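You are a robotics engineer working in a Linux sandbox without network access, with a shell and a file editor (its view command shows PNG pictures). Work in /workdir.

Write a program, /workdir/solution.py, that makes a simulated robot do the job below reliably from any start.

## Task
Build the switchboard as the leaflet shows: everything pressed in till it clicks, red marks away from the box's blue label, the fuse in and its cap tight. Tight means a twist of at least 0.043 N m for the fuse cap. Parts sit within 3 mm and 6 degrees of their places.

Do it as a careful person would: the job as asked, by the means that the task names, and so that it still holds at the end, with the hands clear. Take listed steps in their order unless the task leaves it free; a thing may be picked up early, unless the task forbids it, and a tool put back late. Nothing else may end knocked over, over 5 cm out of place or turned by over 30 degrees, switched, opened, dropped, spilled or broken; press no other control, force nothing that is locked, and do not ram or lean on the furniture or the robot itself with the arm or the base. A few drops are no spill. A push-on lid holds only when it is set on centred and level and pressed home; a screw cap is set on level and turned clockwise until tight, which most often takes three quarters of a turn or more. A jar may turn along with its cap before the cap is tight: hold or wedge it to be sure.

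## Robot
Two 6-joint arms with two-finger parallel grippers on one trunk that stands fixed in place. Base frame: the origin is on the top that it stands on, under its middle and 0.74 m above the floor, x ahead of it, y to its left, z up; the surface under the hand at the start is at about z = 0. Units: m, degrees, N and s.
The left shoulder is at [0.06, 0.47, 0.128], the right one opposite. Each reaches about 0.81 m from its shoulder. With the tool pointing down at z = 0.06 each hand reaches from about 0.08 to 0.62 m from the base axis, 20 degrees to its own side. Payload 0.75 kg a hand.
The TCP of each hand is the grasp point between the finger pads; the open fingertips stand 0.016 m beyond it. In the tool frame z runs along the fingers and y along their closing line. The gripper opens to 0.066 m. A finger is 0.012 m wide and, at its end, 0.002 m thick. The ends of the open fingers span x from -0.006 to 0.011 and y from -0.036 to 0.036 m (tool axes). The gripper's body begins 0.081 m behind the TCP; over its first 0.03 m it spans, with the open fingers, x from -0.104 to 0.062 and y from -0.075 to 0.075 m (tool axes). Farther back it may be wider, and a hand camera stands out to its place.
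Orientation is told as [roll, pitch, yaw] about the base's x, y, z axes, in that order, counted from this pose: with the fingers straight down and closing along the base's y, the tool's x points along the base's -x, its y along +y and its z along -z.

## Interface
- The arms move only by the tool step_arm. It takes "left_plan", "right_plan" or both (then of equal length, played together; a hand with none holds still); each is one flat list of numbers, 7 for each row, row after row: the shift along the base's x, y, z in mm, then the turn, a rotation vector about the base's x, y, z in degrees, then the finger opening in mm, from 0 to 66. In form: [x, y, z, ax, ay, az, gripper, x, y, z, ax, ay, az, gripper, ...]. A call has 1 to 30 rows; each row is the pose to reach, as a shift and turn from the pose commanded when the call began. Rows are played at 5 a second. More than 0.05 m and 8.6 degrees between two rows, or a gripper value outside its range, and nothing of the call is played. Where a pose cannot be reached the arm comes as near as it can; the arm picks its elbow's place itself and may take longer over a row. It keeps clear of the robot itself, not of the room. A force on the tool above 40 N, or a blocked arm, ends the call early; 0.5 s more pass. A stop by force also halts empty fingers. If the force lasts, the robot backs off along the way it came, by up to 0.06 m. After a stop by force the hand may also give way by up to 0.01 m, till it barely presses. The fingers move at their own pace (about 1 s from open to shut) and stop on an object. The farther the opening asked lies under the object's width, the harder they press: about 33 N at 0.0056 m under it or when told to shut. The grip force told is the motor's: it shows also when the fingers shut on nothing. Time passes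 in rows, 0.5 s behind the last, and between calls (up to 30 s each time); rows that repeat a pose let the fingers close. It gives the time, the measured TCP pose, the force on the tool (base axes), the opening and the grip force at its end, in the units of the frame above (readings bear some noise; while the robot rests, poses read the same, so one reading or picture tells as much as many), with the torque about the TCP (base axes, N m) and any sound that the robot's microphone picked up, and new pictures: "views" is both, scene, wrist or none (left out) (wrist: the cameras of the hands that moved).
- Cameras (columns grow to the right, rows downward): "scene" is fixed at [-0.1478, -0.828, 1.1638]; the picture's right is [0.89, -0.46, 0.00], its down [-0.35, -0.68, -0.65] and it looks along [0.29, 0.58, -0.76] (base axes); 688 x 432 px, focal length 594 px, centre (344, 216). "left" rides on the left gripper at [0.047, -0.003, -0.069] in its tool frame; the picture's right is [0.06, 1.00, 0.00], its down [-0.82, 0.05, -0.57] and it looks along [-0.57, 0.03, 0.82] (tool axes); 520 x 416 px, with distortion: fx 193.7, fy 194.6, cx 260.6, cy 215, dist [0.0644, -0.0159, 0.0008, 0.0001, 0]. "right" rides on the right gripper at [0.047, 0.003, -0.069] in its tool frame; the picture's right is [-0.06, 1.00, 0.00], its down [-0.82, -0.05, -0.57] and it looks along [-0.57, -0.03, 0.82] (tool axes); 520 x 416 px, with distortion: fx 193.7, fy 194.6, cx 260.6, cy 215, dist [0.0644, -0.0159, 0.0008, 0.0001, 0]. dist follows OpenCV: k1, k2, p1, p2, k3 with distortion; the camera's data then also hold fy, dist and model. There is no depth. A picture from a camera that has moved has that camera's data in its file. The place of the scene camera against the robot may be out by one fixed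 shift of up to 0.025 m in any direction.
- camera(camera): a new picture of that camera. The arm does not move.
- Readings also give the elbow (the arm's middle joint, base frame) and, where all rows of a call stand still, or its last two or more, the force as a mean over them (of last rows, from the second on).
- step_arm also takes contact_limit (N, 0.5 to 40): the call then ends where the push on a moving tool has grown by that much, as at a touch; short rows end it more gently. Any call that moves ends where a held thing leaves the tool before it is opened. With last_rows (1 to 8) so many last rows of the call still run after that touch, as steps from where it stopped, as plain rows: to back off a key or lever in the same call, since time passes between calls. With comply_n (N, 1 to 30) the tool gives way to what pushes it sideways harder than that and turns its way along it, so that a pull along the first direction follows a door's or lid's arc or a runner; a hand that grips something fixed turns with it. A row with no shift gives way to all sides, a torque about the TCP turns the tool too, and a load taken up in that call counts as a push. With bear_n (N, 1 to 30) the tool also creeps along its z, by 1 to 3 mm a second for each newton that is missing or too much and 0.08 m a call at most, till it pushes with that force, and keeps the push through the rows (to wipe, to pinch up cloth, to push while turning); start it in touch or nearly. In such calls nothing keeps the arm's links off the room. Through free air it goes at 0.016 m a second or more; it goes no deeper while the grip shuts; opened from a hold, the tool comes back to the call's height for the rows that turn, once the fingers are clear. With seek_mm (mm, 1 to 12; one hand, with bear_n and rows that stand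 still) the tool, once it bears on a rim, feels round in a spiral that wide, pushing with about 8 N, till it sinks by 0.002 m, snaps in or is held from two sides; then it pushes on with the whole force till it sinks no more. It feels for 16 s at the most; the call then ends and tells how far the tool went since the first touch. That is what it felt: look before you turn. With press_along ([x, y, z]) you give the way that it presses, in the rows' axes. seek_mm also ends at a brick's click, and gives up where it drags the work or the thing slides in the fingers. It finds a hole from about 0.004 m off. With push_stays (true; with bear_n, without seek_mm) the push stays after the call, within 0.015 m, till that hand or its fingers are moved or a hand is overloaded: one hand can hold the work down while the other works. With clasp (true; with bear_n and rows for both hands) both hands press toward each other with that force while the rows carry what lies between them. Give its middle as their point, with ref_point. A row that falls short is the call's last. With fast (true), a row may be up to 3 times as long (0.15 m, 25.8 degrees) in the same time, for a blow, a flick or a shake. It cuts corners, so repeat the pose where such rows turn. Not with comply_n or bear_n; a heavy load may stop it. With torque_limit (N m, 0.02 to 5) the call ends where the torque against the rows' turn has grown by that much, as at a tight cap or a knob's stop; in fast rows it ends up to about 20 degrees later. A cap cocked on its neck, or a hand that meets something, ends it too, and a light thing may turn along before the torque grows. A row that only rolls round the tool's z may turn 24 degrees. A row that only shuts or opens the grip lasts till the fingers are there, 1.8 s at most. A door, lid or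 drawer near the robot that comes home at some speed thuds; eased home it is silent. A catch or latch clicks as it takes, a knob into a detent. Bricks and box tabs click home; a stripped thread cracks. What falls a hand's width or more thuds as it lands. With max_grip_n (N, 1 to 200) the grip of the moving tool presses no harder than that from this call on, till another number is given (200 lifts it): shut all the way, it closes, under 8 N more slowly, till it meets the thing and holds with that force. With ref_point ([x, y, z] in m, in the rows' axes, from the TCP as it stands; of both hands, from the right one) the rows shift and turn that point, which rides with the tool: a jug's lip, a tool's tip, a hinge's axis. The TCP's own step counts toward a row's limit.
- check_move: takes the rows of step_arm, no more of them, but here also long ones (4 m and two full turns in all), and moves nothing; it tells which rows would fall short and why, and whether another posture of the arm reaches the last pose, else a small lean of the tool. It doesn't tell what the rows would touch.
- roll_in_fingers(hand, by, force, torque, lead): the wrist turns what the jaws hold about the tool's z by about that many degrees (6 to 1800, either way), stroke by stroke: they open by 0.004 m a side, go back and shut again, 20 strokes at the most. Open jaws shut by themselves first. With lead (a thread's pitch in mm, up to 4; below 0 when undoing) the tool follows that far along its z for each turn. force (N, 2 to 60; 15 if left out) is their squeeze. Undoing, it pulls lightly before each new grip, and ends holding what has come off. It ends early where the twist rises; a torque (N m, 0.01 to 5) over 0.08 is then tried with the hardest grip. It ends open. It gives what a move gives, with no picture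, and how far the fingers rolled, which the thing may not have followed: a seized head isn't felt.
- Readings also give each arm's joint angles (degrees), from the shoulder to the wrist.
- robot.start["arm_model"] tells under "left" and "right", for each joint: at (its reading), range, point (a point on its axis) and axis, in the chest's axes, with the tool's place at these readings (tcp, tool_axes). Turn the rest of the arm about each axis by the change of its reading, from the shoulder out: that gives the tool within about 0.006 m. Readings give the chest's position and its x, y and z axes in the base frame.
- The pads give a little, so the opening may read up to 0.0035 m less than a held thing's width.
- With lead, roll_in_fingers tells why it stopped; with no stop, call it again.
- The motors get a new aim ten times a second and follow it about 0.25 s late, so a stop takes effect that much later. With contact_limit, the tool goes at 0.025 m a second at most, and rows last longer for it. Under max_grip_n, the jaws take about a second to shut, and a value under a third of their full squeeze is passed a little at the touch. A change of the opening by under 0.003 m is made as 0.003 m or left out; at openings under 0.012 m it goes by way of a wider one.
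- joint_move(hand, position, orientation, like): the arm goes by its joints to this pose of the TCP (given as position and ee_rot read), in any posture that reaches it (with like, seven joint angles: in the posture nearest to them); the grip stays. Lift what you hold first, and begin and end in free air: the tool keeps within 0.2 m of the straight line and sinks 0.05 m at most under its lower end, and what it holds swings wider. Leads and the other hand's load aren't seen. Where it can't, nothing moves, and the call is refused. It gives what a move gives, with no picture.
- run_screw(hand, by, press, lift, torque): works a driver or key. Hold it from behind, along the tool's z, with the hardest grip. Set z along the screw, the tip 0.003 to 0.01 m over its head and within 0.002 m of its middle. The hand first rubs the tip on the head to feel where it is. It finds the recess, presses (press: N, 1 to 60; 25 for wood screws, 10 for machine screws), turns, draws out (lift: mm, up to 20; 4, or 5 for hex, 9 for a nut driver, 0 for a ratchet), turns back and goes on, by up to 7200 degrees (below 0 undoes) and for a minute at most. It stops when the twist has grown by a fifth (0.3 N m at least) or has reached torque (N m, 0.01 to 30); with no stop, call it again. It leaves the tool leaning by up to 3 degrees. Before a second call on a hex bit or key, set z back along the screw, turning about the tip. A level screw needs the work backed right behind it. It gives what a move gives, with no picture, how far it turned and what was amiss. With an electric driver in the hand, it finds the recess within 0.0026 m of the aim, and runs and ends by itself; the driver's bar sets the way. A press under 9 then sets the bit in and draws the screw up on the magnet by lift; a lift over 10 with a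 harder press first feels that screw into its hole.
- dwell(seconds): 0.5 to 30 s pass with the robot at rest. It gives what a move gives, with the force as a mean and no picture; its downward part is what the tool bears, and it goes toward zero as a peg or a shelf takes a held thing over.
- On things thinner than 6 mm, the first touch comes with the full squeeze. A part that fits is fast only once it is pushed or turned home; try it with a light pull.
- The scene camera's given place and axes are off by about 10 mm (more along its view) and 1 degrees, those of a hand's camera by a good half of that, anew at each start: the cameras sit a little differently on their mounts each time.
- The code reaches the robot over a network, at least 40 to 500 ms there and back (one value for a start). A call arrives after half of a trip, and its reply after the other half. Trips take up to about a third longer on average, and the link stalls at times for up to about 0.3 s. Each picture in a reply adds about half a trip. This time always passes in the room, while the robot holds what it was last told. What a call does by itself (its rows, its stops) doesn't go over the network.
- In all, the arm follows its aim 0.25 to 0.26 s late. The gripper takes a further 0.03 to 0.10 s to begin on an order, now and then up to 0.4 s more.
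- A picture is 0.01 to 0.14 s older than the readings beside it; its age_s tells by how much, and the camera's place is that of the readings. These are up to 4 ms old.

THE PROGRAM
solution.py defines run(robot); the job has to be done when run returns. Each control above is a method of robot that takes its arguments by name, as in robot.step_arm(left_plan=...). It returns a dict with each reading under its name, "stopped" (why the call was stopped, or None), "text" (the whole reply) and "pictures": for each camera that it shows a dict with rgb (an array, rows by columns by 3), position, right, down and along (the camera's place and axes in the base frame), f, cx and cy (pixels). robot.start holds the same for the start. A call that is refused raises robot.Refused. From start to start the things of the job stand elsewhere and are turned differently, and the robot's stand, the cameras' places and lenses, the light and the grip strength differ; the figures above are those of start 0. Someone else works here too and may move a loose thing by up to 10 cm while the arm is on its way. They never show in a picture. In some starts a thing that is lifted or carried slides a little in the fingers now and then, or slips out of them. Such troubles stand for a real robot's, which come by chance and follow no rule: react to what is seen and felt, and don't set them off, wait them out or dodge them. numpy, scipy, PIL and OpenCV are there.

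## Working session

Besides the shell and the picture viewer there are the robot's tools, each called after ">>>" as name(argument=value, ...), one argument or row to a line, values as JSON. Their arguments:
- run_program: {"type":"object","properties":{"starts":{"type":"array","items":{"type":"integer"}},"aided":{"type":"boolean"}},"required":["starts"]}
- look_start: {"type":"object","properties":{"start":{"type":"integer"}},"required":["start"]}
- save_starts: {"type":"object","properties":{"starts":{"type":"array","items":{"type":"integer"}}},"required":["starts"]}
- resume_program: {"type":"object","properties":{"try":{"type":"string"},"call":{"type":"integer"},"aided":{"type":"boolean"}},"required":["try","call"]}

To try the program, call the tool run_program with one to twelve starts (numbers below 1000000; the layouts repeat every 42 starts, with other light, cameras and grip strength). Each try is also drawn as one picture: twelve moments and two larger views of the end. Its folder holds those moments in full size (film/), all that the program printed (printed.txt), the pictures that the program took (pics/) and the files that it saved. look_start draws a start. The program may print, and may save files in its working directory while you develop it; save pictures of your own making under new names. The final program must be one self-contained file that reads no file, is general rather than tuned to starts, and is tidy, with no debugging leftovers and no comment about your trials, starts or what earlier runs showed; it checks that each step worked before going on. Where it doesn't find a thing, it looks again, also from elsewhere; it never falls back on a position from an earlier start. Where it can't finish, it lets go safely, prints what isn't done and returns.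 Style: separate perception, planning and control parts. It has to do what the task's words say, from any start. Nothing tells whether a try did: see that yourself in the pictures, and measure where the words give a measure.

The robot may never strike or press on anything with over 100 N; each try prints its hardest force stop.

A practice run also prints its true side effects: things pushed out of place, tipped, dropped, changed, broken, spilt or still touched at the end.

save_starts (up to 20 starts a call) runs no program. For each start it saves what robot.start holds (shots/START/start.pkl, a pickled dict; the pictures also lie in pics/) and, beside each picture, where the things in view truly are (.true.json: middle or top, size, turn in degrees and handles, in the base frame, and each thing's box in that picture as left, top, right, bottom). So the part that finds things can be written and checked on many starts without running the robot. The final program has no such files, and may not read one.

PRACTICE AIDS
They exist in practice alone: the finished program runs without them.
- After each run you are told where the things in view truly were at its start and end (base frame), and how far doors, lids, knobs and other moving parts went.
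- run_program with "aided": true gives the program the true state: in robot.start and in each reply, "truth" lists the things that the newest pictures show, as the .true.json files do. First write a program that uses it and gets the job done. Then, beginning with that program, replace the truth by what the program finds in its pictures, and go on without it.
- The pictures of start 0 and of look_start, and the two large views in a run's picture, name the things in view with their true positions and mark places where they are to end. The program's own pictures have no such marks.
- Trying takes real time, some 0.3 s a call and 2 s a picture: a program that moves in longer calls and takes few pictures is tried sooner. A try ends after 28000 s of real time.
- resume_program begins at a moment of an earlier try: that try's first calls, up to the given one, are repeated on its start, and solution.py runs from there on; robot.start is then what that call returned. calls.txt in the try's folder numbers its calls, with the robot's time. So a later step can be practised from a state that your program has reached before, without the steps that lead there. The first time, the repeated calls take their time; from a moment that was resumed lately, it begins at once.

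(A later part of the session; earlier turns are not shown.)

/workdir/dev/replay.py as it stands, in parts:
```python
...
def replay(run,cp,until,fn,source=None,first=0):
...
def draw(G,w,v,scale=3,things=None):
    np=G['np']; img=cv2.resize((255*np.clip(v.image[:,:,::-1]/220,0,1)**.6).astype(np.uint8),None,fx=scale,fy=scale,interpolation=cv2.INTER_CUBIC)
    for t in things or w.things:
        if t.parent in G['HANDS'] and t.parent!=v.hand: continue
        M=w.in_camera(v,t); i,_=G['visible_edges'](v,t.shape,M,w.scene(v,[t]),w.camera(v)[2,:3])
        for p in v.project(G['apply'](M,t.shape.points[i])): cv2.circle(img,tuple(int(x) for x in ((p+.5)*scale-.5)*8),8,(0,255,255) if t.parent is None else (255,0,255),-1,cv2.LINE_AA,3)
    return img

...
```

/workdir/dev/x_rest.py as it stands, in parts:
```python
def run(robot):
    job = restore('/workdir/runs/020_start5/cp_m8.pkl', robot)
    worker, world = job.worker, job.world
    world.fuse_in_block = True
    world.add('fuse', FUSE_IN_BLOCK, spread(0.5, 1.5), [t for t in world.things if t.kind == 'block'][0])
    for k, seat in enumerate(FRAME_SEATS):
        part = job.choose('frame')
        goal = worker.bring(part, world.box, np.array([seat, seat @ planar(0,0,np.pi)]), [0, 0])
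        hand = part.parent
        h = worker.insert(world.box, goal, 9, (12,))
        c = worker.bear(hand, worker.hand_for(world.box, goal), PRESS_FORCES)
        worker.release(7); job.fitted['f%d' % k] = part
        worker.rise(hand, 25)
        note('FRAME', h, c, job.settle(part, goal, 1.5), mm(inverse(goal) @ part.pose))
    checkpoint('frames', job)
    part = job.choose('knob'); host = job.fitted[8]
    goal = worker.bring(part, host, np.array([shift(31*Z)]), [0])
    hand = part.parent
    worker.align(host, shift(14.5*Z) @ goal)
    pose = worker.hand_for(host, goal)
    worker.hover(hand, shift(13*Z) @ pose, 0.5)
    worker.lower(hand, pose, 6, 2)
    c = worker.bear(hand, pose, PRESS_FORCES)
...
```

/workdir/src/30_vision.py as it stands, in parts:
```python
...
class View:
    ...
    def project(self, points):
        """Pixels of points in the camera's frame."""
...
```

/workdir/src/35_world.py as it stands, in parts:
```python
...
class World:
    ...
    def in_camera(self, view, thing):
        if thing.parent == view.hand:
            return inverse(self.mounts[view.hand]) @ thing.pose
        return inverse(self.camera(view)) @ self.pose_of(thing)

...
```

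```bash
cd /workdir; cat runs/023*/notes.txt | cut -c1-170
```

```text
[573 p0]   plan frame 8.31 [('r', 0, 7, 0.0), ('r', 1, 7, 1.3)] 2 2
[576 p1]   take frame 16 True [-0.07  0.06  0.05  0.02 -0.04  0.02]
[578 p2]   take frame 0 True [-0.07  0.08  0.06  0.04 -0.05  0.04]
[580 p2]   grip [-0.21 -0.08 -0.76] opening 57.40 58.60
[582 p3]   held [-0.04 -0.18 -0.83 -0.55 -0.12  0.02]
[582 p3]   plan frame 1.49 [('r', 1, 7, 1.5)] 1 1
[586 p5]   align [-0.72 -0.69 -0.02 -0.48 -0.03 -0.11] [ 0.03 -0.28  0.18 -0.02  0.02 -0.01] True True
[594 p5]   insert (0, 0) [-0.39 -0.45  2.07 -0.18  0.08  0.26]
[595 p5]    bear 12 [-4.8 -7.1 11.1] [0.07 0.2  1.13]
[597 p6]   inserted [-0.16 -0.53  1.35  0.12 -0.07 -0.07]
[598 p6]    bear 10 [ 1.4  3.3 14.7] [0.13 0.47 1.07]
[599 p6]    bear 15 [-2.8 -5.2 16. ] [0.13 0.58 1.08]
[600 p6]    bear 20 [ 2.5  3.2 19.4] [0.03 0.38 0.88]
[601 p6]    bear 24 [ 0.1 -0.2 21.4] [0.03 0.37 0.88]
[602 p6]     heard heard: snap
[602 p6]    bear 28 [ 1.3  2.2 26.6] [-0.07  0.17  0.06]
[606 p7] FRAME 1.35 True True [ 0.16  0.05  0.08 -0.08  0.04  0.17]
[606 p7]   plan frame 7.05 [('l', 0, 0, 0.0), ('l', 1, 0, 0.0)] 2 2
[610 p8]   take frame 16 True [ 0.01  0.01  0.02  0.   -0.01  0.01]
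[612 p9]   take frame 0 True [ 0.02  0.01  0.02  0.01 -0.02  0.01]
[614 p9]   grip [ 0.59 -0.54 -0.09] opening 57.40 58.60
[616 p10]   held [ 0.19  0.11 -0.08  0.18 -0.14  0.04]
[616 p10]   plan frame 0.00 [('l', 1, 0, 0.0)] 1 1
[620 p12]   align [ 0.19 -0.91  0.36  0.01  0.12 -0.22] [ 0.73 -0.79  0.21 -0.07 -0.11 -0.02] True True
[629 p12]   insert (0, 0) [ 0.32  0.21  1.6  -0.09 -0.28 -0.07]
[630 p12]    bear 12 [-0.5  1.8 14.2] [0.67 0.6  1.31]
[632 p13]   inserted [ 0.31  0.02  1.7   0.08 -0.12 -0.03]
[633 p13]    bear 10 [ 1.9 -1.7 13.7] [ 0.37 -0.03  1.3 ]
[634 p13]    bear 15 [ 0.2 -1.1 17.2] [ 0.48 -0.03  1.31]
[635 p13]    bear 20 [ 0.4  1.1 21.1] [0.59 0.07 1.12]
[636 p13]     heard heard: snap
[636 p13]    bear 24 [ 0.1  0.7 23.2] [ 0.38 -0.04  0.41]
[640 p14] FRAME 1.70 True True [-0.09 -0.11  0.14  0.12  0.    0.03]
[640 p14] CHECKPOINT frames call 640
[640 p14]   plan knob 6.00 [('l', 0, 0, 0.0), ('l', 1, 0, 0.0)] 2 2
[643 p15]   take knob 16 True [-0.03  0.01  0.    0.02  0.01  0.03]
[645 p16]   take knob 0 True [-0.05  0.04 -0.01  0.04  0.02 -0.  ]
[647 p16]   grip [ 0.66 -0.81  0.16] opening 23.00 24.80
[649 p17]   held [-0.11  0.01  0.44 -0.22  0.93  0.15]
[649 p17]   plan knob 0.01 [('l', 1, 0, 0.0)] 1 1
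[653 p19]   align [ 1.14 -0.62 -1.17 -0.09  0.29 -0.01] [-0.12  0.05 -0.06  0.09  0.28 -0.01] True True
[665 p19]    bear 10 [-1.5  1.5 12.4] [0.34 0.04 0.91]
[666 p19]     heard heard: snap
[666 p19]    bear 15 [-0.6  0.3 15.9] [ 0.23  0.24 -0.01]
[670 p20] KNOB True True [ 0.14 -0.09 -0.79  0.16  0.21 -0.16]
[670 p20] CHECKPOINT knob call 670
[670 p20]   plan fuse 12.72 [('r', 0, 29, 0.4), ('r', 1, 29, 6.3)] 2 2
[674 p21]    measure fuse False score 0.98 len 19 in 0.94 shown 0.99 d [ 0.08 -0.13 -0.19  0.47  0.31  0.  ]
[674 p21]   take fuse 16 False [0. 0. 0. 0. 0. 0.]
[674 p21] CRASH Traceback (most recent call last):
  File "solution.py", line 2107, in run
    try: _run(Tap(robot))
         ~~~~^^^^^^^^^^^^
  File "solution.py", line 2043, in run
    goal = worker.bring(part, host, shift(13.2*Z) @ yaws, np.zeros(12))
  File "solution.py", line 1776, in bring
    self.take(thing, carry)
    ~~~~~~~~~^^^^^^^^^^^^^^
  File "solution.py", line 1711, in take
    raise Trouble(f'the {kind} is not clearly seen')
solmod.Trouble: the fuse is not clearly seen

[674 p21] cpu 5.57
```

```bash
cd /workdir/dev; cat > t21.py <<'E'
from replay import *
def fn(job,G):
    G['restore']=lambda *a: job; G['checkpoint']=lambda *a:0
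    try: G['_run'](job.worker.robot)
    except G['Trouble']: pass
job,G=replay('023_start5','020_start5/cp_m8',700,fn,first=573)
v=G['LAST']; np=G['np']; w=job.world
f=[t for t in w.things if t.kind=='fuse'][0]
c=v.project(G['apply'](w.in_camera(v,f),np.array([0,0,16.]))).astype(int)
im=draw(G,w,v,8)[c[1]*8-400:c[1]*8+400,c[0]*8-400:c[0]*8+400]
cv2.imwrite('m1.png',im)
for z in range(12,33,2): p=v.project(G['apply'](w.in_camera(v,f),np.array([0,0,z*1.]))).round().astype(int); print(z,v.image[p[1],p[0]].round(),v.labels[p[1],p[0]])
E
python t21.py
```

```text
12 [139. 152. 166.] 1
14 [139. 152. 166.] 1
16 [136. 149. 165.] 1
18 [136. 149. 165.] 1
20 [136. 149. 165.] 1
22 [136. 149. 165.] 1
24 [136. 149. 165.] 1
26 [138. 152. 167.] 1
28 [138. 152. 167.] 1
30 [138. 152. 167.] 1
32 [135. 150. 166.] 1
```

View /workdir/dev/m1.png

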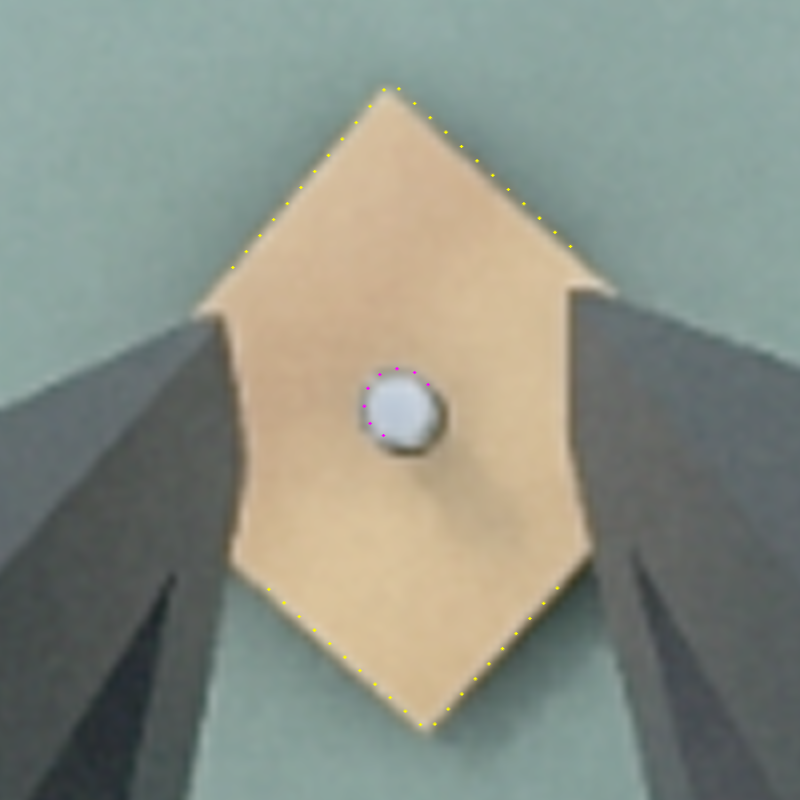

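```bash
cd /workdir; wc -l src/*; cat src/00_head.py src/10_geometry.py src/20_parts.py
```

```text
    19 src/00_head.py
   144 src/10_geometry.py
   149 src/20_parts.py
   340 src/30_vision.py
   423 src/35_world.py
   365 src/40_planning.py
   101 src/50_control.py
   364 src/55_skills.py
    90 src/60_job.py
  1995 total
"""Builds the switchboard of the leaflet with two soft arms and their hand cameras.

Lengths are in mm and angles in radians, except at the robot's interface. Poses are 4 x 4 matrices.
"""
import itertools

import cv2
import numpy as np
from scipy import ndimage
from scipy.optimize import least_squares
from scipy.spatial import ConvexHull
from scipy.spatial.transform import Rotation

DEG = np.pi / 180
X, Y, Z = np.eye(3)


class Trouble(Exception):
    """A step didn't work out."""
# ======================================================================================================
# Geometry
# ======================================================================================================

def turn(vector):
    """Rotation matrices of rotation vectors."""
    vector = np.asarray(vector, float)
    return Rotation.from_rotvec(vector.reshape(-1, 3)).as_matrix().reshape(vector.shape + (3,))


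def rotvec(matrix):
    return Rotation.from_matrix(matrix).as_rotvec()


def rigid(rotation=np.eye(3), place=(0, 0, 0)):
    pose = np.zeros(np.broadcast_shapes(np.shape(rotation)[:-2], np.shape(place)[:-1]) + (4, 4))
    pose[..., :3, :3], pose[..., :3, 3], pose[..., 3, 3] = rotation, place, 1
    return pose


def shift(vector):
    return rigid(place=vector)


def planar(x, y, yaw, z=0):
    x, y, yaw, z = np.broadcast_arrays(x, y, yaw, z)
    return rigid(turn(yaw[..., None] * Z), np.stack([x, y, z], -1))


def inverse(pose):
    back = np.swapaxes(pose[..., :3, :3], -1, -2)
    return rigid(back, -(back @ pose[..., :3, 3:])[..., 0])


def apply(pose, points):
    """Points (n x 3, or a single one) carried by a pose or by each of a stack of poses."""
    offset = pose[..., :3, 3] if np.ndim(points) == 1 else pose[..., None, :3, 3]
    return np.asarray(points, float) @ np.swapaxes(pose[..., :3, :3], -1, -2) + offset


def twist(change):
    """The pose of a small change: a shift and a rotation vector."""
    change = np.asarray(change, float)
    return rigid(turn(change[..., 3:]), change[..., :3])


def untwist(pose):
    return np.concatenate([pose[..., :3, 3], rotvec(pose[..., :3, :3])], -1)


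def adjoint(pose):
    """Takes a small change from a pose's own axes to its parent's."""
    rotation = pose[:3, :3]
    return np.block([[rotation, np.cross(pose[:3, 3], rotation.T).T], [np.zeros((3, 3)), rotation]])


def blend(first, last, shares):
    """Poses on the straight way between two."""
    shares = np.asarray(shares, float)[..., None]
    swing = rotvec(last[:3, :3] @ first[:3, :3].T)
    return rigid(turn(shares * swing) @ first[:3, :3], first[:3, 3] + shares * (last[:3, 3] - first[:3, 3]))


def norm(vectors):
    return np.sqrt(np.einsum('...i,...i', vectors, vectors))


def unit(vectors):
    return vectors / (norm(vectors)[..., None] + 1e-12)


def heading(vector):
    return np.arctan2(vector[..., 1], vector[..., 0])


def angle_between(first, second):
    return np.arccos(np.clip((unit(first) * unit(second)).sum(-1), -1, 1))


def lattice(*axes):
    return np.stack(np.meshgrid(*axes, indexing='ij'), -1).reshape(-1, len(axes)).astype(float)


# ======================================================================================================
# The robot's build
# ======================================================================================================

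HANDS = ('left', 'right')
SIDE = {'left': 1, 'right': -1}
SHOULDER = {hand: np.array([60, 470 * SIDE[hand], 128.0]) for hand in HANDS}
UPPER_ARM, FOREARM, HAND_LENGTH = np.array([59.45, 0, 300]), 300.0, 199.8
JOINT_RANGE = np.array([[-175, 175], [-104, 70], [2, 178], [-175, 175], [-105, 126], [-175, 175]]) * DEG
DOWN = np.diag([-1.0, 1, -1])
OPEN = 66.0

# Edges of a finger, told from the plane of its pad: the tip's two corners and the ways back from them.
TIP_FRONT, TIP_REAR = np.array([7.685, 0.254, 16.06]), np.array([-2.148, -0.157, 14.87])
EDGE_FRONT, EDGE_REAR = np.array([0.183, 0.485, -1]), np.array([-0.374, 0.105, -1])
TIP = np.array([2.8, 0, 15.5])
CAMERA_MOUNT = {
    hand: rigid(Rotation.from_matrix([[0.06 * s, -0.8168, -0.5738], [0.9982, 0.049 * s, 0.0342 * s],
                                      [0, -0.5748, 0.8183]]).as_matrix(), (46.8, -2.75 * s, -68.5))
    for hand, s in SIDE.items()}


def chain(hand, joints):
    """The tool's pose and the places of elbow and wrist at these joint angles."""
    angle = np.moveaxis(np.asarray(joints, float), -1, 0)[..., None]
    roll = -SIDE[hand] * Z
    rotation = turn(angle[0] * roll) @ turn(angle[1] * Y)
    elbow = SHOULDER[hand] + rotation @ UPPER_ARM
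    rotation = rotation @ turn(angle[2] * Y)
    wrist = elbow + rotation[..., 2] * FOREARM
    rotation = rotation @ turn(angle[3] * roll) @ turn(angle[4] * Y) @ turn(angle[5] * roll)
    return rigid(rotation, wrist + rotation[..., 2] * HAND_LENGTH), elbow, wrist


def solve_joints(hand, pose):
    """Joint angles, elbow up, for tool poses. Beyond its reach the arm is left straight."""
    sign, upper = -SIDE[hand], norm(UPPER_ARM)
    wrist = pose[..., :3, 3] - pose[..., :3, 2] * HAND_LENGTH - SHOULDER[hand]
    azimuth, crank = heading(wrist), np.arctan2(UPPER_ARM[0], UPPER_ARM[2])
    bend = np.arccos(np.clip((norm(wrist) ** 2 - upper ** 2 - FOREARM ** 2) / (2 * upper * FOREARM), -1, 1))
    lean = (np.arctan2(norm(wrist[..., :2]), wrist[..., 2])
            - np.arctan2(FOREARM * np.sin(bend), upper + FOREARM * np.cos(bend)))
    rest = turn(-(lean + bend)[..., None] * Y) @ turn(-azimuth[..., None] * Z) @ pose[..., :3, :3]
    return np.stack([sign * azimuth, lean - crank, bend + crank,
                     sign * np.arctan2(rest[..., 1, 2], rest[..., 0, 2]),
                     np.arccos(np.clip(rest[..., 2, 2], -1, 1)),
                     sign * np.arctan2(rest[..., 2, 1], -rest[..., 2, 0])], -1)


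def gravity_load(hand, joints):
    """The links' weight about each joint, in units of one link at 100 mm."""
    pose, elbow, wrist = chain(hand, joints)
    middles = [(SHOULDER[hand] + elbow) / 2, (elbow + wrist) / 2, wrist + 80 * pose[..., :3, 2]]
    across = turn(-SIDE[hand] * joints[..., :1] * Z)[..., 1]
    along = unit(wrist - elbow) * -SIDE[hand]
    pitch = (turn(joints[..., 3:4] * along) @ across[..., None])[..., 0]
    load = np.zeros(np.shape(joints))
    for joint, point, axis, first in ((1, SHOULDER[hand], across, 0), (2, elbow, across, 1),
                                      (3, wrist, along, 2), (4, wrist, pitch, 2)):
        load[..., joint] = sum((np.cross(m - point, -Z) * axis).sum(-1) for m in middles[first:]) / 100
    return load
# ======================================================================================================
# The parts, and where the leaflet puts them
# ======================================================================================================

# Classes of pixels, and the paints of the parts: a class and a colour in a white-balanced picture.
TABLE, WHITE, DARK, SLATE, WARM, RED, GREEN = range(7)
PAINT = {'table': (TABLE, (85, 112, 106)), 'white': (WHITE, (165, 172, 176)), 'steel': (WHITE, (110, 125, 140)),
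         'dark': (DARK, (46, 48, 56)), 'black': (DARK, (24, 24, 28)), 'slate': (SLATE, (95, 105, 122)),
         'tan': (WARM, (150, 135, 85)), 'wood': (WARM, (160, 125, 80)), 'yellow': (WARM, (140, 135, 40)),
         'red': (RED, (140, 40, 40)), 'green': (GREEN, (35, 120, 60))}

PITCH, ROW, PLATE_TOP = 22.5, 39.0, 40.0
BODY_HEIGHT, FACE_HEIGHT = 22.0, 31.0
NARROW = ('switch', 'fuse holder', 'pilot light', 'bell push')
WIDE = ('socket', 'regulator')


def cuboid(xs, ys, zs):
    return lattice(xs, ys, zs)


def rod(radius, zs, x=0, y=0, sides=16):
    angles = np.arange(sides) * 2 * np.pi / sides
    return np.array([(x + radius * np.cos(a), y + radius * np.sin(a), z) for z in zs for a in angles])


def both(half):
    return -half, half


class Shape:
    """A part as painted convex solids, with points along its edges and the ways in which it can rest."""

    def __init__(self, solids, rests, turns=1, spacing=2.0):
        self.turns, self.paints = turns, [paint for paint, _ in solids]
        self.classes = np.array([PAINT[paint][0] for paint, _ in solids])
        self.colours = np.array([PAINT[paint][1] for paint, _ in solids], float)
        self.solids = [corners for _, corners in solids]
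        self.corners = np.concatenate(self.solids)
        self.low, self.high = self.corners.min(0), self.corners.max(0)
        self.middle, self.radius = (self.low + self.high) / 2, norm(self.high - self.low) / 2
        self.rests = [self.resting(turn(np.array(rest) * DEG)) for rest in rests]
        planes, edges = [], []
        for corners in self.solids:
            hull = ConvexHull(corners)
            _, first, face = np.unique(hull.equations.round(4) + 0.0, axis=0, return_index=True, return_inverse=True)
            planes.append(hull.equations[first])
            for one, (triangle, neighbours) in enumerate(zip(hull.simplices, hull.neighbors)):
                for corner, other in enumerate(neighbours):
                    if other > one and face[one] != face[other]:
                        a, b = corners[np.delete(triangle, corner)]
                        count = max(1, round(norm(b - a) / spacing))
                        edges += [(a + (b - a) * (k + 0.5) / count, (b - a) / count,
                                   hull.equations[one, :3], hull.equations[other, :3]) for k in range(count)]
        self.planes = np.concatenate(planes)
        self.owner = np.repeat(np.arange(len(planes)), [len(p) for p in planes])
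        self.first_plane = np.searchsorted(self.owner, np.arange(len(planes)))
        edges = np.array(edges)
        self.points, self.steps, self.sides = edges[:, 0], edges[:, 1], edges[:, 2:]

    def resting(self, rotation):
        """The pose in which the part, turned so, lies on the table with its middle over the origin."""
        middle = rotation @ self.middle
        return rigid(rotation, (-middle[0], -middle[1], -(self.corners @ rotation[2]).min()))

    def cast(self, origin, rays):
        """For each ray: how far along it the part is met, on which solid, and the normal there."""
        slope = (self.planes[:, :3] @ rays.T).astype(np.float32)
        slope[slope == 0] = 1e-9
        depth = -(self.planes[:, :3] @ origin + self.planes[:, 3]).astype(np.float32)[:, None] / slope
        entries = np.where(slope < 0, depth, -np.inf)
        near = np.maximum.reduceat(entries, self.first_plane)
        far = np.minimum.reduceat(np.where(slope > 0, depth, np.inf), self.first_plane)
        near[(near > far) | (near < 0)] = np.inf
        solid = near.argmin(0)
        face = np.where(self.owner[:, None] == solid, entries, -np.inf).argmax(0)
        return near.min(0), solid, self.planes[face, :3]

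    def distance(self, points):
        """From the part's bounding box; below zero inside it."""
        beyond = np.abs(points - self.middle) - (self.high - self.low) / 2
        return norm(np.maximum(beyond, 0)) + np.maximum.reduce(list(np.moveaxis(beyond, -1, 0))).clip(max=0)


def box_shape():
    wall, slot, divider = 3, 19.45, 1.57
    x, y, plate = 88 - wall, 78 - wall, (PLATE_TOP - 12, PLATE_TOP)
    solids = [('white', cuboid(both(88), (s * y, s * 78), (0, PLATE_TOP))) for s in both(1)]
    solids += [('white', cuboid((s * x, s * 88), both(y), (0, PLATE_TOP))) for s in both(1)]
    solids += [('slate', cuboid(both(x), ys, plate)) for ys in ((-y, -ROW - slot), both(ROW - slot), (ROW + slot, y))]
    for row, cuts in ((ROW, (-2, 0, 1)), (-ROW, (-2, -1, 0, 1))):
        bars = [(s * x, s * (3 * PITCH - divider)) for s in both(1)]
        bars += [(cut * PITCH - divider, cut * PITCH + divider) for cut in cuts]
        solids += [('slate', cuboid(xs, (row - slot, row + slot), plate)) for xs in bars]
    return Shape(solids + [('black', cuboid(both(x), both(y), (1, 15)))], [(0, 0, 0)], spacing=3.0)


def module_shape(wide, face, turns=1):
    body, cap = (20.5, 22.2) if wide else (9.3, 11.0)
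    foot = cuboid(both(body - 2), both(17.1), [0])
    solids = [('dark', np.concatenate([foot, cuboid(both(body), both(19.1), (3, BODY_HEIGHT))])),
              ('white', cuboid(both(cap), both(22.5), (BODY_HEIGHT, FACE_HEIGHT)))]
    rests = [(0, 0, 0), (0, 85, 0), (0, -85, 0), (80, 0, 0), (-80, 0, 0), (0, 180, 0)]
    return Shape(solids + face, rests, turns)


def rocker(half, ys, proud):
    """A piece of the switch's sloping rocker."""
    return np.array([(x, y, z) for x in both(half) for y in ys for z in (30, 33.5 - 0.067 * y + proud)])


def frame_shape():
    """The frame's opening widens toward the bottom."""
    bars = [[cuboid(both(74), (s * (22.9 + flare), s * 29.3), zs), cuboid((s * (67.7 + flare), s * 74), both(25), zs)]
            for s in both(1) for flare, zs in ((0, (7, 8)), (2.1, [0]))]
    bars = [np.concatenate(pair) for upper, lower in (bars[:2], bars[2:]) for pair in zip(upper, lower)]
    return Shape([('tan', bar) for bar in bars], [(0, 0, 0)], turns=2, spacing=3.0)


PRINT = (30, FACE_HEIGHT + 0.1)
ROUND_RESTS = [(0, 0, 0), (0, 90, 0), (0, 180, 0)]
SHAPES = {
    'box': box_shape(),
    'switch': module_shape(False, [('white', rocker(9.4, both(20.5), 0)), ('red', rocker(4, (15.6, 18.5), 0.1))]),
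    'fuse holder': module_shape(False, [('dark', rod(5.9, (30, 35.2)))], turns=2),
    'pilot light': module_shape(False, [('green', cuboid(both(6.3), both(13.1), (30, 32)))], turns=2),
    'bell push': module_shape(False, [('yellow', cuboid(both(9), (-16.6, 13.4), (30, 33.3))),
                                      ('red', cuboid(both(3.8), (16.6, 19.5), PRINT))]),
    'socket': module_shape(True, [('red', cuboid(both(3.9), (18.1, 20.9), PRINT)),
                                  ('black', rod(4.1, PRINT, 0, 10.4, 10))]
                           + [('black', rod(2.7, PRINT, x, -11.6, 8)) for x in both(9.55)]),
    'regulator': module_shape(True, [('red', cuboid(both(3.9), (17.2, 20), PRINT)), ('steel', rod(3, (30, 40.5)))]),
    'frame': frame_shape(),
    'knob': Shape([('dark', rod(12.4, (0, 16))), ('red', cuboid(both(1.5), (1, 12), (15, 16.4)))], ROUND_RESTS),
    'fuse cap': Shape([('dark', rod(9.5, (0, 18)))], ROUND_RESTS, turns=12),
    'fuse': Shape([('steel', rod(3, (0, 5), sides=12)), ('white', rod(3, (5, 27), sides=12)),
                   ('steel', rod(3, (27, 32), sides=12))], ROUND_RESTS[:2], turns=12),
    'block': Shape([('wood', cuboid(both(22), both(22), (0, 15.5)))], [(0, 0, 0)], turns=4),
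}
FUSE_IN_BLOCK = shift(5 * Z)

# The modules in the leaflet's order, each with its middle in the box's frame. The blue label is at -y.
SLOTS = [(kind, shift((x * PITCH, y, PLATE_TOP - BODY_HEIGHT))) for kind, x, y in (
    ('switch', -2.5, ROW), ('socket', -1, ROW), ('switch', 0.5, ROW), ('socket', 2, ROW),
    ('fuse holder', -2.5, -ROW), ('pilot light', -1.5, -ROW), ('switch', -0.5, -ROW),
    ('bell push', 0.5, -ROW), ('regulator', 2, -ROW))]
FRAME_SEATS = [shift((0, y, PLATE_TOP)) for y in (ROW, -ROW)]
STOCK = {'box': 1, 'switch': 3, 'fuse holder': 1, 'pilot light': 1, 'bell push': 1, 'socket': 2, 'regulator': 1,
         'frame': 2, 'knob': 1, 'fuse cap': 1, 'block': 1, 'fuse': 1}
```

```bash
cd /workdir; cat src/30_vision.py
```

```text
# ======================================================================================================
# Perception: single pictures
# ======================================================================================================

TABLE_COLOUR = np.array(PAINT['table'][1], float)
# How far a pixel's class (columns) speaks for the class that is expected there (rows).
SUPPORT = np.array([[1.0, -0.5, -0.3, -0.5, -1.0, -1.0, -1.0],
                    [-1.0, 1.0, -0.6, 0.0, -0.6, -0.6, -0.6],
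                    [-1.0, -0.4, 1.0, 0.8, -0.2, -0.6, -0.6],
                    [-1.0, 0.1, 0.0, 1.0, -0.6, -0.6, -0.6],
                    [-1.0, -0.2, 0.0, -0.6, 1.0, 0.3, -0.6],
                    [-1.0, -0.3, -0.3, -0.3, 0.3, 3.0, -0.6],
                    [-0.3, -0.6, -0.3, -0.6, -0.6, -0.6, 1.5]], np.float32)


class View:
    """A hand camera's picture, with the arm's readings beside it.

    It is white-balanced on the table, whose hue is taken from this and the camera's earlier pictures (casts).
    """

    def __init__(self, picture, hand, joints, opening, casts=()):
        self.hand, self.joints, self.opening = hand, joints, opening
        self.focal = np.array([picture['f'], picture.get('fy', picture['f'])])
        self.centre = np.array([picture['cx'], picture['cy']])
        self.lens = np.array(picture.get('dist', np.zeros(5)), float)
        raw = picture['rgb'].astype(np.float32) + 1
        self.size = np.array(raw.shape[1::-1])
        small = cv2.resize(raw, None, fx=0.25, fy=0.25, interpolation=cv2.INTER_AREA).reshape(-1, 3)
        hues = small / small[:, 1:2]
        table = (hues[:, 0] < 0.85) & (hues[:, 2] > 0.8) & (hues[:, 2] < 1.04) & (small[:, 1] > 45)
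        self.cast = np.median(hues[table], 0) if table.mean() > 0.02 else TABLE_COLOUR / TABLE_COLOUR[1]
        cast = np.median([self.cast, *casts], 0)
        table &= np.abs(hues - cast).max(1) < 0.05
        level = np.median(small[table, 1]) if table.mean() > 0.02 else 85
        self.image = raw * (TABLE_COLOUR / cast / level).astype(np.float32)
        self.labels = classify(self.image)
        self.hidden = np.zeros(raw.shape[:2], bool)

    def project(self, points):
        """Pixels of points in the camera's frame."""
        x, y = np.moveaxis(points[..., :2] / np.maximum(points[..., 2:], 1e-3), -1, 0)
        r2 = np.minimum(x * x + y * y, 3.5)
        k1, k2, p1, p2 = self.lens[:4]
        gain = 1 + r2 * (k1 + r2 * k2)
        return np.stack([x * gain + 2 * p1 * x * y + p2 * (r2 + 2 * x * x),
                         y * gain + 2 * p2 * x * y + p1 * (r2 + 2 * y * y)], -1) * self.focal + self.centre

    def rays(self, pixels):
        rays = np.ones(np.shape(pixels)[:-1] + (3,))
        rays[..., :2] = (pixels - self.centre) / self.focal
        for _ in range(4):
            rays[..., :2] += (pixels - self.project(rays)) / self.focal / 1.05
        return rays

    def sample(self, pixels):
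        return cv2.remap(self.image, pixels.astype(np.float32), None, cv2.INTER_LINEAR,
                         borderMode=cv2.BORDER_REPLICATE)

    def label_at(self, points, labels=None):
        """The class that shows where these points of the camera's frame lie; -1 where the picture doesn't tell."""
        pixels = np.rint(self.project(points)).astype(int)
        inside = (points[..., 2] > 10) & ((pixels > 2) & (pixels < self.size - 3)).all(-1)
        column, row = np.moveaxis(pixels * inside[..., None], -1, 0)
        return np.where(inside & ~self.hidden[row, column], (self.labels if labels is None else labels)[row, column], -1)

    def hide_fingers(self, mount):
        mask = np.zeros(self.hidden.shape, np.uint8)
        edge = np.array([TIP_FRONT + EDGE_FRONT * back for back in (42, 30, 15, 0)]
                        + [TIP_REAR + EDGE_REAR * back for back in (0, 25, 50, 65)]) + self.opening / 2 * Y
        for side in both(1):
            pixels = self.project(apply(inverse(mount), edge * (1, side, 1)))
            out, bottom = self.centre[0] + side * self.size[0], 2 * self.size[1]
            outline = [(out, pixels[0, 1] - 12), pixels[0] - (0, 6), *pixels[1:], (pixels[-1, 0], bottom), (out, bottom)]
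            cv2.fillPoly(mask, [np.rint(outline).astype(np.int32)], 1)
        self.hidden = cv2.dilate(mask, np.ones((7, 7), np.uint8)) > 0


def classify(image):
    """The class of each pixel, from its brightness and hue against the table's."""
    red, green, blue = np.log(cv2.GaussianBlur(image, (0, 0), 0.7) / TABLE_COLOUR.astype(np.float32)).transpose(2, 0, 1)
    light, rosy, bluish = (red + green + blue) / 3, red - green, blue - green
    labels = np.full(light.shape, TABLE, np.int8)
    labels[(rosy > 0.11) & (light > -0.2)] = WHITE
    labels[light > 0.42] = WHITE
    labels[(rosy > 0.08) & (bluish > 0.14) & (light < 0.35)] = SLATE
    labels[(light < -0.7) | ((light < -0.33) & (rosy > 0.11))] = DARK
    labels[(rosy > 0.15) & (bluish < -0.2) & (light > -0.8)] = WARM
    labels[(rosy > 0.62) & (bluish > -0.25) & (light > -0.8)] = RED
    labels[(rosy < -0.25) & (bluish < -0.2) & (light > -0.8)] = GREEN
    return labels


def render(scene, rays):
    """What the rays meet of the (shape, pose in the camera's frame) pairs: depth, item, class and normal."""
    depth, item = np.full(len(rays), np.inf), np.full(len(rays), -1)
    label, colour, normal = np.full(len(rays), TABLE), np.tile(TABLE_COLOUR, (len(rays), 1)), np.zeros((len(rays), 3))
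    directions = unit(rays)
    for index, (shape, pose) in enumerate(scene):
        middle = apply(pose, shape.middle)
        near = np.flatnonzero(middle @ middle - (directions @ middle) ** 2 < shape.radius ** 2)
        if len(near):
            far, solid, facing = shape.cast(inverse(pose)[:3, 3], rays[near] @ pose[:3, :3])
            front = far < depth[near]
            hit = near[front]
            depth[hit], item[hit], normal[hit] = far[front], index, facing[front] @ pose[:3, :3].T
            label[hit], colour[hit] = shape.classes[solid[front]], shape.colours[solid[front]]
    return depth, item, label, colour, normal


def edge_normals(view, points, steps):
    """Pixels of edge points, the edges' normals there, and the steps' lengths in pixels."""
    pixels = view.project(points)
    along = (view.project(points + 0.05 * steps) - pixels) / 0.05
    return pixels, unit(along)[:, ::-1] * (-1, 1), norm(along)


def visible_edges(view, shape, pose, others, up):
    """The edge points that should show, and the change of colour expected across each."""
    toward = inverse(pose)[:3, 3] - shape.points
    index = np.flatnonzero(((shape.sides * toward[:, None]).sum(-1) > 0).any(1))
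    index = index[view.label_at(apply(pose, shape.points[index])) >= 0]
    points = apply(pose, shape.points[index])
    normals = edge_normals(view, points, shape.steps[index] @ pose[:3, :3].T)[1]
    across = np.c_[normals / view.focal, np.zeros(len(index))]
    rays = np.concatenate([points / points[:, 2:] + reach * across for reach in (0.15, -0.15, 1.2, -1.2)])
    depth, item, _, colour, facing = render([(shape, pose), *others], rays)
    painted = norm(colour[:len(index)] - colour[len(index):2 * len(index)]) > 0
    colour[item >= 0] *= 0.68 + 0.32 * (facing[item >= 0] @ up)[:, None]
    depth, colour = depth.reshape(4, -1)[:2] - points[:, 2], colour.reshape(4, -1, 3)
    contrast = colour[0] - colour[1]
    good = painted & (np.abs(depth).min(0) < 1) & (depth.min(0) > -1.5) & (norm(contrast) > 25)
    good &= norm(colour[2] - colour[3] - contrast) < 0.5 * norm(contrast)
    return index[good], contrast[good]


def edge_profiles(view, pixels, normals, contrast, reach):
    """How much of the expected change of colour is found at each offset along the normals."""
    offsets = np.arange(-reach - 1, reach + 1.01, 0.5)
    line = pixels[:, None] + offsets[:, None] * normals[:, None]
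    colours = sum(view.sample(line + aside * normals[:, None, ::-1] * (1, -1)) for aside in (-1, 0, 1)) / 3
    change = np.einsum('ijk,ik->ij', colours[:, 4:] - colours[:, :-4], contrast)
    return offsets[2:-2], change / (contrast ** 2).sum(1)[:, None]


def nearest_peaks(offsets, strength, expected, spread):
    """The offset and strength of each profile's best peak near where it is expected."""
    peak = np.zeros(strength.shape, bool)
    peak[:, 1:-1] = (strength[:, 1:-1] >= strength[:, :-2]) & (strength[:, 1:-1] > strength[:, 2:])
    worth = peak * strength * np.exp(-0.5 * ((offsets - np.reshape(expected, (-1, 1))) / spread) ** 2)
    rows, best = np.arange(len(worth)), np.clip(worth.argmax(1), 1, len(offsets) - 2)
    before, top, after = (strength[rows, best + k] for k in (-1, 0, 1))
    fine = np.clip((before - after) / np.minimum(before - 2 * top + after, -1e-6), -1, 1)
    return offsets[best] + 0.25 * fine, np.where(worth[rows, best] > 0, top, 0)


class EdgeFit:
    """A shape's pose in the camera's frame, fitted to a picture's edges from a guess and its covariance.

    score is the share of its edges that were found; information and pull are the normal equations of the
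    picture alone, for a small change of the fitted pose.
    """

    def __init__(self, view, shape, guess, covariance, others, up):
        self.pose, self.score, self.length = guess, 0.0, 0.0
        self.information, self.pull = np.zeros((6, 6)), np.zeros(6)
        prior, scatter = np.linalg.inv(covariance), np.linalg.cholesky(covariance)
        random, reach = np.random.default_rng(0), None
        for _ in range(5):
            index, contrast = visible_edges(view, shape, self.pose, others, up)
            if len(index) < 8:
                self.score = self.length = 0.0
                return
            points = shape.points[index]
            pixels, normals, lengths = edge_normals(view, apply(self.pose, points),
                                                    shape.steps[index] @ self.pose[:3, :3].T)
            nudged = view.project(apply(self.pose @ twist(1e-4 * np.eye(6)), points))
            slope = ((nudged - pixels) * normals).sum(-1).T / 1e-4
            if reach is None:
                doubt = np.percentile(norm(slope @ scatter), 80)
                reach = np.clip(2.5 * doubt, 3, 36)
            offsets, strength = edge_profiles(view, pixels, normals, contrast, int(reach))
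            change = np.zeros(6)
            if reach > 4:
                tries = random.normal(size=(3000, 6)) @ scatter.T * min(1, reach / 2.5 / doubt)
                tries[0] = 0
                some = random.permutation(len(index))[:200]
                smooth = cv2.GaussianBlur(np.clip(strength[some], -0.1, 0.5), (0, 0), reach / 4, sigmaY=0.01)
                smooth[:, [0, -1]] = 0
                cell = np.clip(np.rint(2 * (slope[some] @ tries.T - offsets[0])).astype(int), 0, len(offsets) - 1)
                change = tries[np.take_along_axis(smooth, cell, 1).sum(0).argmax()]
            gone, share = untwist(inverse(guess) @ self.pose), np.minimum(lengths / 3, 1)
            for spread in (4, 3, 2, 1.5) if reach > 4 else (2, 1.5, 1, 1):
                found, height = nearest_peaks(offsets, strength, slope @ change, spread)
                weight = share * np.clip(height / 0.25, 0, 1) ** 2 / (1 + (2 * (found - slope @ change) / spread) ** 2) ** 2
                weight *= 5 / (1 + weight.sum() / 150)
                self.information = slope.T @ (slope * weight[:, None])
                change = np.linalg.solve(self.information + prior, slope.T @ (weight * found) - prior @ gone)
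            miss = found - slope @ change
            self.pose, self.pull = self.pose @ twist(change), slope.T @ (weight * miss)
            self.score = np.average((height > 0.12) & (np.abs(miss) < 0.9), weights=lengths)
            self.length = lengths.sum()
            if reach <= 3 and np.percentile(np.abs(slope @ change), 90) < 0.7:
                return
            reach = max(3, reach / 2.2)


def find_mount(views):
    """The camera's true pose on its hand, from the outline of the fingers at several openings."""
    nominal, edges = CAMERA_MOUNT[views[0].hand], []
    for first, last, count in ((TIP_FRONT + 32 * EDGE_FRONT, TIP_FRONT, 24), (TIP_FRONT, TIP_REAR, 6),
                               (TIP_REAR, TIP_REAR + 45 * EDGE_REAR, 30)):
        edges += [(first + (last - first) * k / (count + 3), unit(last - first)) for k in range(2, count + 2)]
    points, steps = np.swapaxes(edges, 0, 1)
    steps = np.concatenate([steps, steps * (-1, 1, -1)])
    points = [np.concatenate([(points + view.opening / 2 * Y) * (1, side, 1) for side in (1, -1)]) for view in views]

    def mounted(error):
        return shift(error[..., :3]) @ nominal @ twist(error * (0, 0, 0, DEG, DEG, DEG))

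    def outline(error):
        back = inverse(mounted(error))
        return [edge_normals(view, apply(back, p), steps @ back[:3, :3].T)[:2] for view, p in zip(views, points)]

    tries = np.pad(lattice(*[np.arange(-20, 21, 2)] * 3), ((0, 0), (0, 3)))
    worth = np.zeros(len(tries))
    for view, p, (_, normals) in zip(views, points, outline(np.zeros(6))):
        light = np.minimum(np.log(cv2.GaussianBlur(view.image.mean(2), (0, 0), 2.5)), np.log(90))
        pixels = view.project(apply(inverse(mounted(tries)), p[::2]))
        outer, inner = (cv2.remap(light, (pixels + s * normals[::2]).astype(np.float32), None, cv2.INTER_LINEAR,
                                  borderMode=cv2.BORDER_REPLICATE) for s in (4, -4))
        worth += (outer - inner).sum(1)
    error = tries[worth.argmax()]
    for spread in (4, 3, 2, 1.5):
        marks = []
        for view, (pixels, normals) in zip(views, outline(error)):
            found, height = nearest_peaks(*edge_profiles(view, pixels, normals, np.full((len(pixels), 3), 50.0), 8), 0, spread)
            marks.append((pixels + found[:, None] * normals, normals, np.clip(height / 0.3, 0, 1)))

        def misses(trial):
            return np.concatenate([((pixels - mark) * normals).sum(1) * weight
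                                   for (pixels, _), (mark, normals, weight) in zip(outline(trial), marks)]
                                  + [trial / (10, 10, 10, 1.2, 1.2, 1.2)])
        result = least_squares(misses, error, loss='cauchy', f_scale=0.15 * spread, max_nfev=12)
        error = result.x
    sharp = np.concatenate([weight for _, _, weight in marks]) > 0.5
    return mounted(error), np.mean(sharp & (np.abs(result.fun[:-6]) < 0.6))


def match_template(view, labels, camera, shape, rest, seed, span):
    """The pose near a seed, resting so on the table, that explains the most pixels, and the area it explains."""
    corners = apply(rest, shape.corners)
    height, radius = corners[:, 2].max() * 0.85, norm(corners[:, :2]).max()
    cell = max(1.2, radius / 22)
    slant = norm(seed[:2] - camera[:2, 3]) / max(camera[2, 3] - height, 20)
    inner = int((radius + height * min(slant, 1.5)) / cell) + 1
    outer = inner + int(span / cell) + 1
    steps = np.arange(-outer, outer + 1) * cell
    ground = lattice(steps + seed[0], steps + seed[1], [height]).reshape(len(steps), len(steps), 3)
    seen = view.label_at(apply(inverse(camera), ground), labels)
    evidence = {c: np.where(seen < 0, np.float32(-0.1), SUPPORT[c, seen]) for c in set(shape.classes)}
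    core = slice(outer - inner, outer + inner + 1)
    rays = ground[core, core].reshape(-1, 3) - camera[:3, 3]
    near = np.flatnonzero(norm(np.cross(unit(rays), np.r_[seed[:2], height / 2] - camera[:3, 3])) < shape.radius + 4)
    turns = shape.turns if rest[2, 2] > 0.99 else 1
    best = (-np.inf, None)
    for yaw in np.arange(0, 2 * np.pi / turns, min(15 * DEG, 7 / radius)):
        pose = planar(seed[0], seed[1], yaw) @ rest
        depth, solid, _ = shape.cast(apply(inverse(pose), camera[:3, 3]), rays[near] @ pose[:3, :3])
        template = np.full(len(rays), -1)
        template[near] = np.where(np.isfinite(depth), shape.classes[solid], -1)
        template = template.reshape(2 * inner + 1, -1)
        worth = sum(cv2.matchTemplate(e, (template == c).astype(np.float32), cv2.TM_CCORR) for c, e in evidence.items())
        if worth.max() * cell ** 2 > best[0]:
            offset = (np.array(np.unravel_index(worth.argmax(), worth.shape)) - (outer - inner)) * cell
            best = worth.max() * cell ** 2, shift(np.r_[offset, 0]) @ pose
    return best


def window(view, shape, pose, margin):
    """The pixels round a shape, thinned out where there are many, and the size of their grid."""
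    corners = apply(pose, shape.corners)
    if corners[:, 2].max() < 15:
        return np.zeros((0, 2), int), (0, 0), 1
    pixels = view.project(corners[corners[:, 2] >= 15])
    low = np.maximum(pixels.min(0) - margin, 0).astype(int)
    high = np.minimum(pixels.max(0) + margin + 1, view.size).astype(int)
    step = 1 + int(np.sqrt(np.prod(np.maximum(high - low, 0))) / 90)
    columns, rows = (np.arange(a, b, step) for a, b in zip(low, high))
    return lattice(rows, columns)[:, ::-1].astype(int), (len(rows), len(columns)), step


class Likeness:
    """How well the pixels' classes bear out a shape at a pose, among other shapes.

    shown: the share of it that is in view; inside: the share of that which has the right class; bare: the
    share that shows the table instead; around: the share of its surround that shows the table or the others.
    """

    def __init__(self, view, shape, pose, others):
        self.shown = self.inside = self.bare = self.around = self.area = 0.0
        pixels, size, step = window(view, shape, pose, 6)
        if not len(pixels):
            return
        rays = view.rays(pixels)
        _, item, expected, _, _ = render([(shape, pose), *others], rays)
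        whole = render([(shape, pose)], rays)[1] == 0
        seen, free = view.labels[pixels[:, 1], pixels[:, 0]], ~view.hidden[pixels[:, 1], pixels[:, 0]]
        mine = (item == 0) & free
        ring = ndimage.binary_dilation(whole.reshape(size), iterations=max(2, 5 // step))
        ring = (ring & ~ndimage.binary_dilation(whole.reshape(size))).ravel() & free
        if mine.any() and ring.any():
            framed = view.project(apply(pose, shape.points))
            self.shown = mine.sum() / whole.sum() * ((framed > 0) & (framed < view.size)).all(1).mean()
            self.inside, self.bare = np.mean(SUPPORT[expected[mine], seen[mine]] > 0.5), np.mean(seen[mine] == TABLE)
            self.around = np.mean((seen[ring] == TABLE) | (item[ring] > 0))
            self.area = mine.sum() * step ** 2


def variant_support(view, variants, others):
    """For each of several (shape, pose) pairs with one outline, how well its face's markings match the picture."""
    pixels, size, step = window(view, *variants[0], 4)
    rays = view.rays(pixels)
    drawn = [render([variant], rays) for variant in variants]
    solid = np.all([depth < np.inf for depth, *_ in drawn], 0)
    solid &= (drawn[0][0] < render(others, rays)[0]) & ~view.hidden[pixels[:, 1], pixels[:, 0]]
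    face = np.any([normal @ variants[0][1][:3, 2] > 0.9 for *_, normal in drawn], 0)
    telling = ndimage.binary_erosion((solid & face).reshape(size))
    if telling.sum() < 20:
        return np.zeros(len(variants))

    def logs(colours, blur):
        return np.log(cv2.GaussianBlur(colours.reshape(*size, 3).astype(np.float32), (0, 0), blur) + 15)[telling]
    seen = logs(view.image[pixels[:, 1], pixels[:, 0]], 0.6)
    misses = np.array([logs(colour, 0.6 + 0.5 / step) - seen for _, _, _, colour, _ in drawn])
    plain = np.ptp(misses, axis=0).max(1)
    misses -= np.median(misses[0, plain <= np.percentile(plain, 20) + 0.02], 0).clip(-0.9, 0.9).mean()
    misses -= np.median(misses, 1, keepdims=True).clip(-0.08, 0.08)
    costs = 0.5 * misses.mean(2) ** 2 + 6 * misses.var(2)
    return -8 * step ** 2 * np.minimum(costs, 0.5).sum(1)
```

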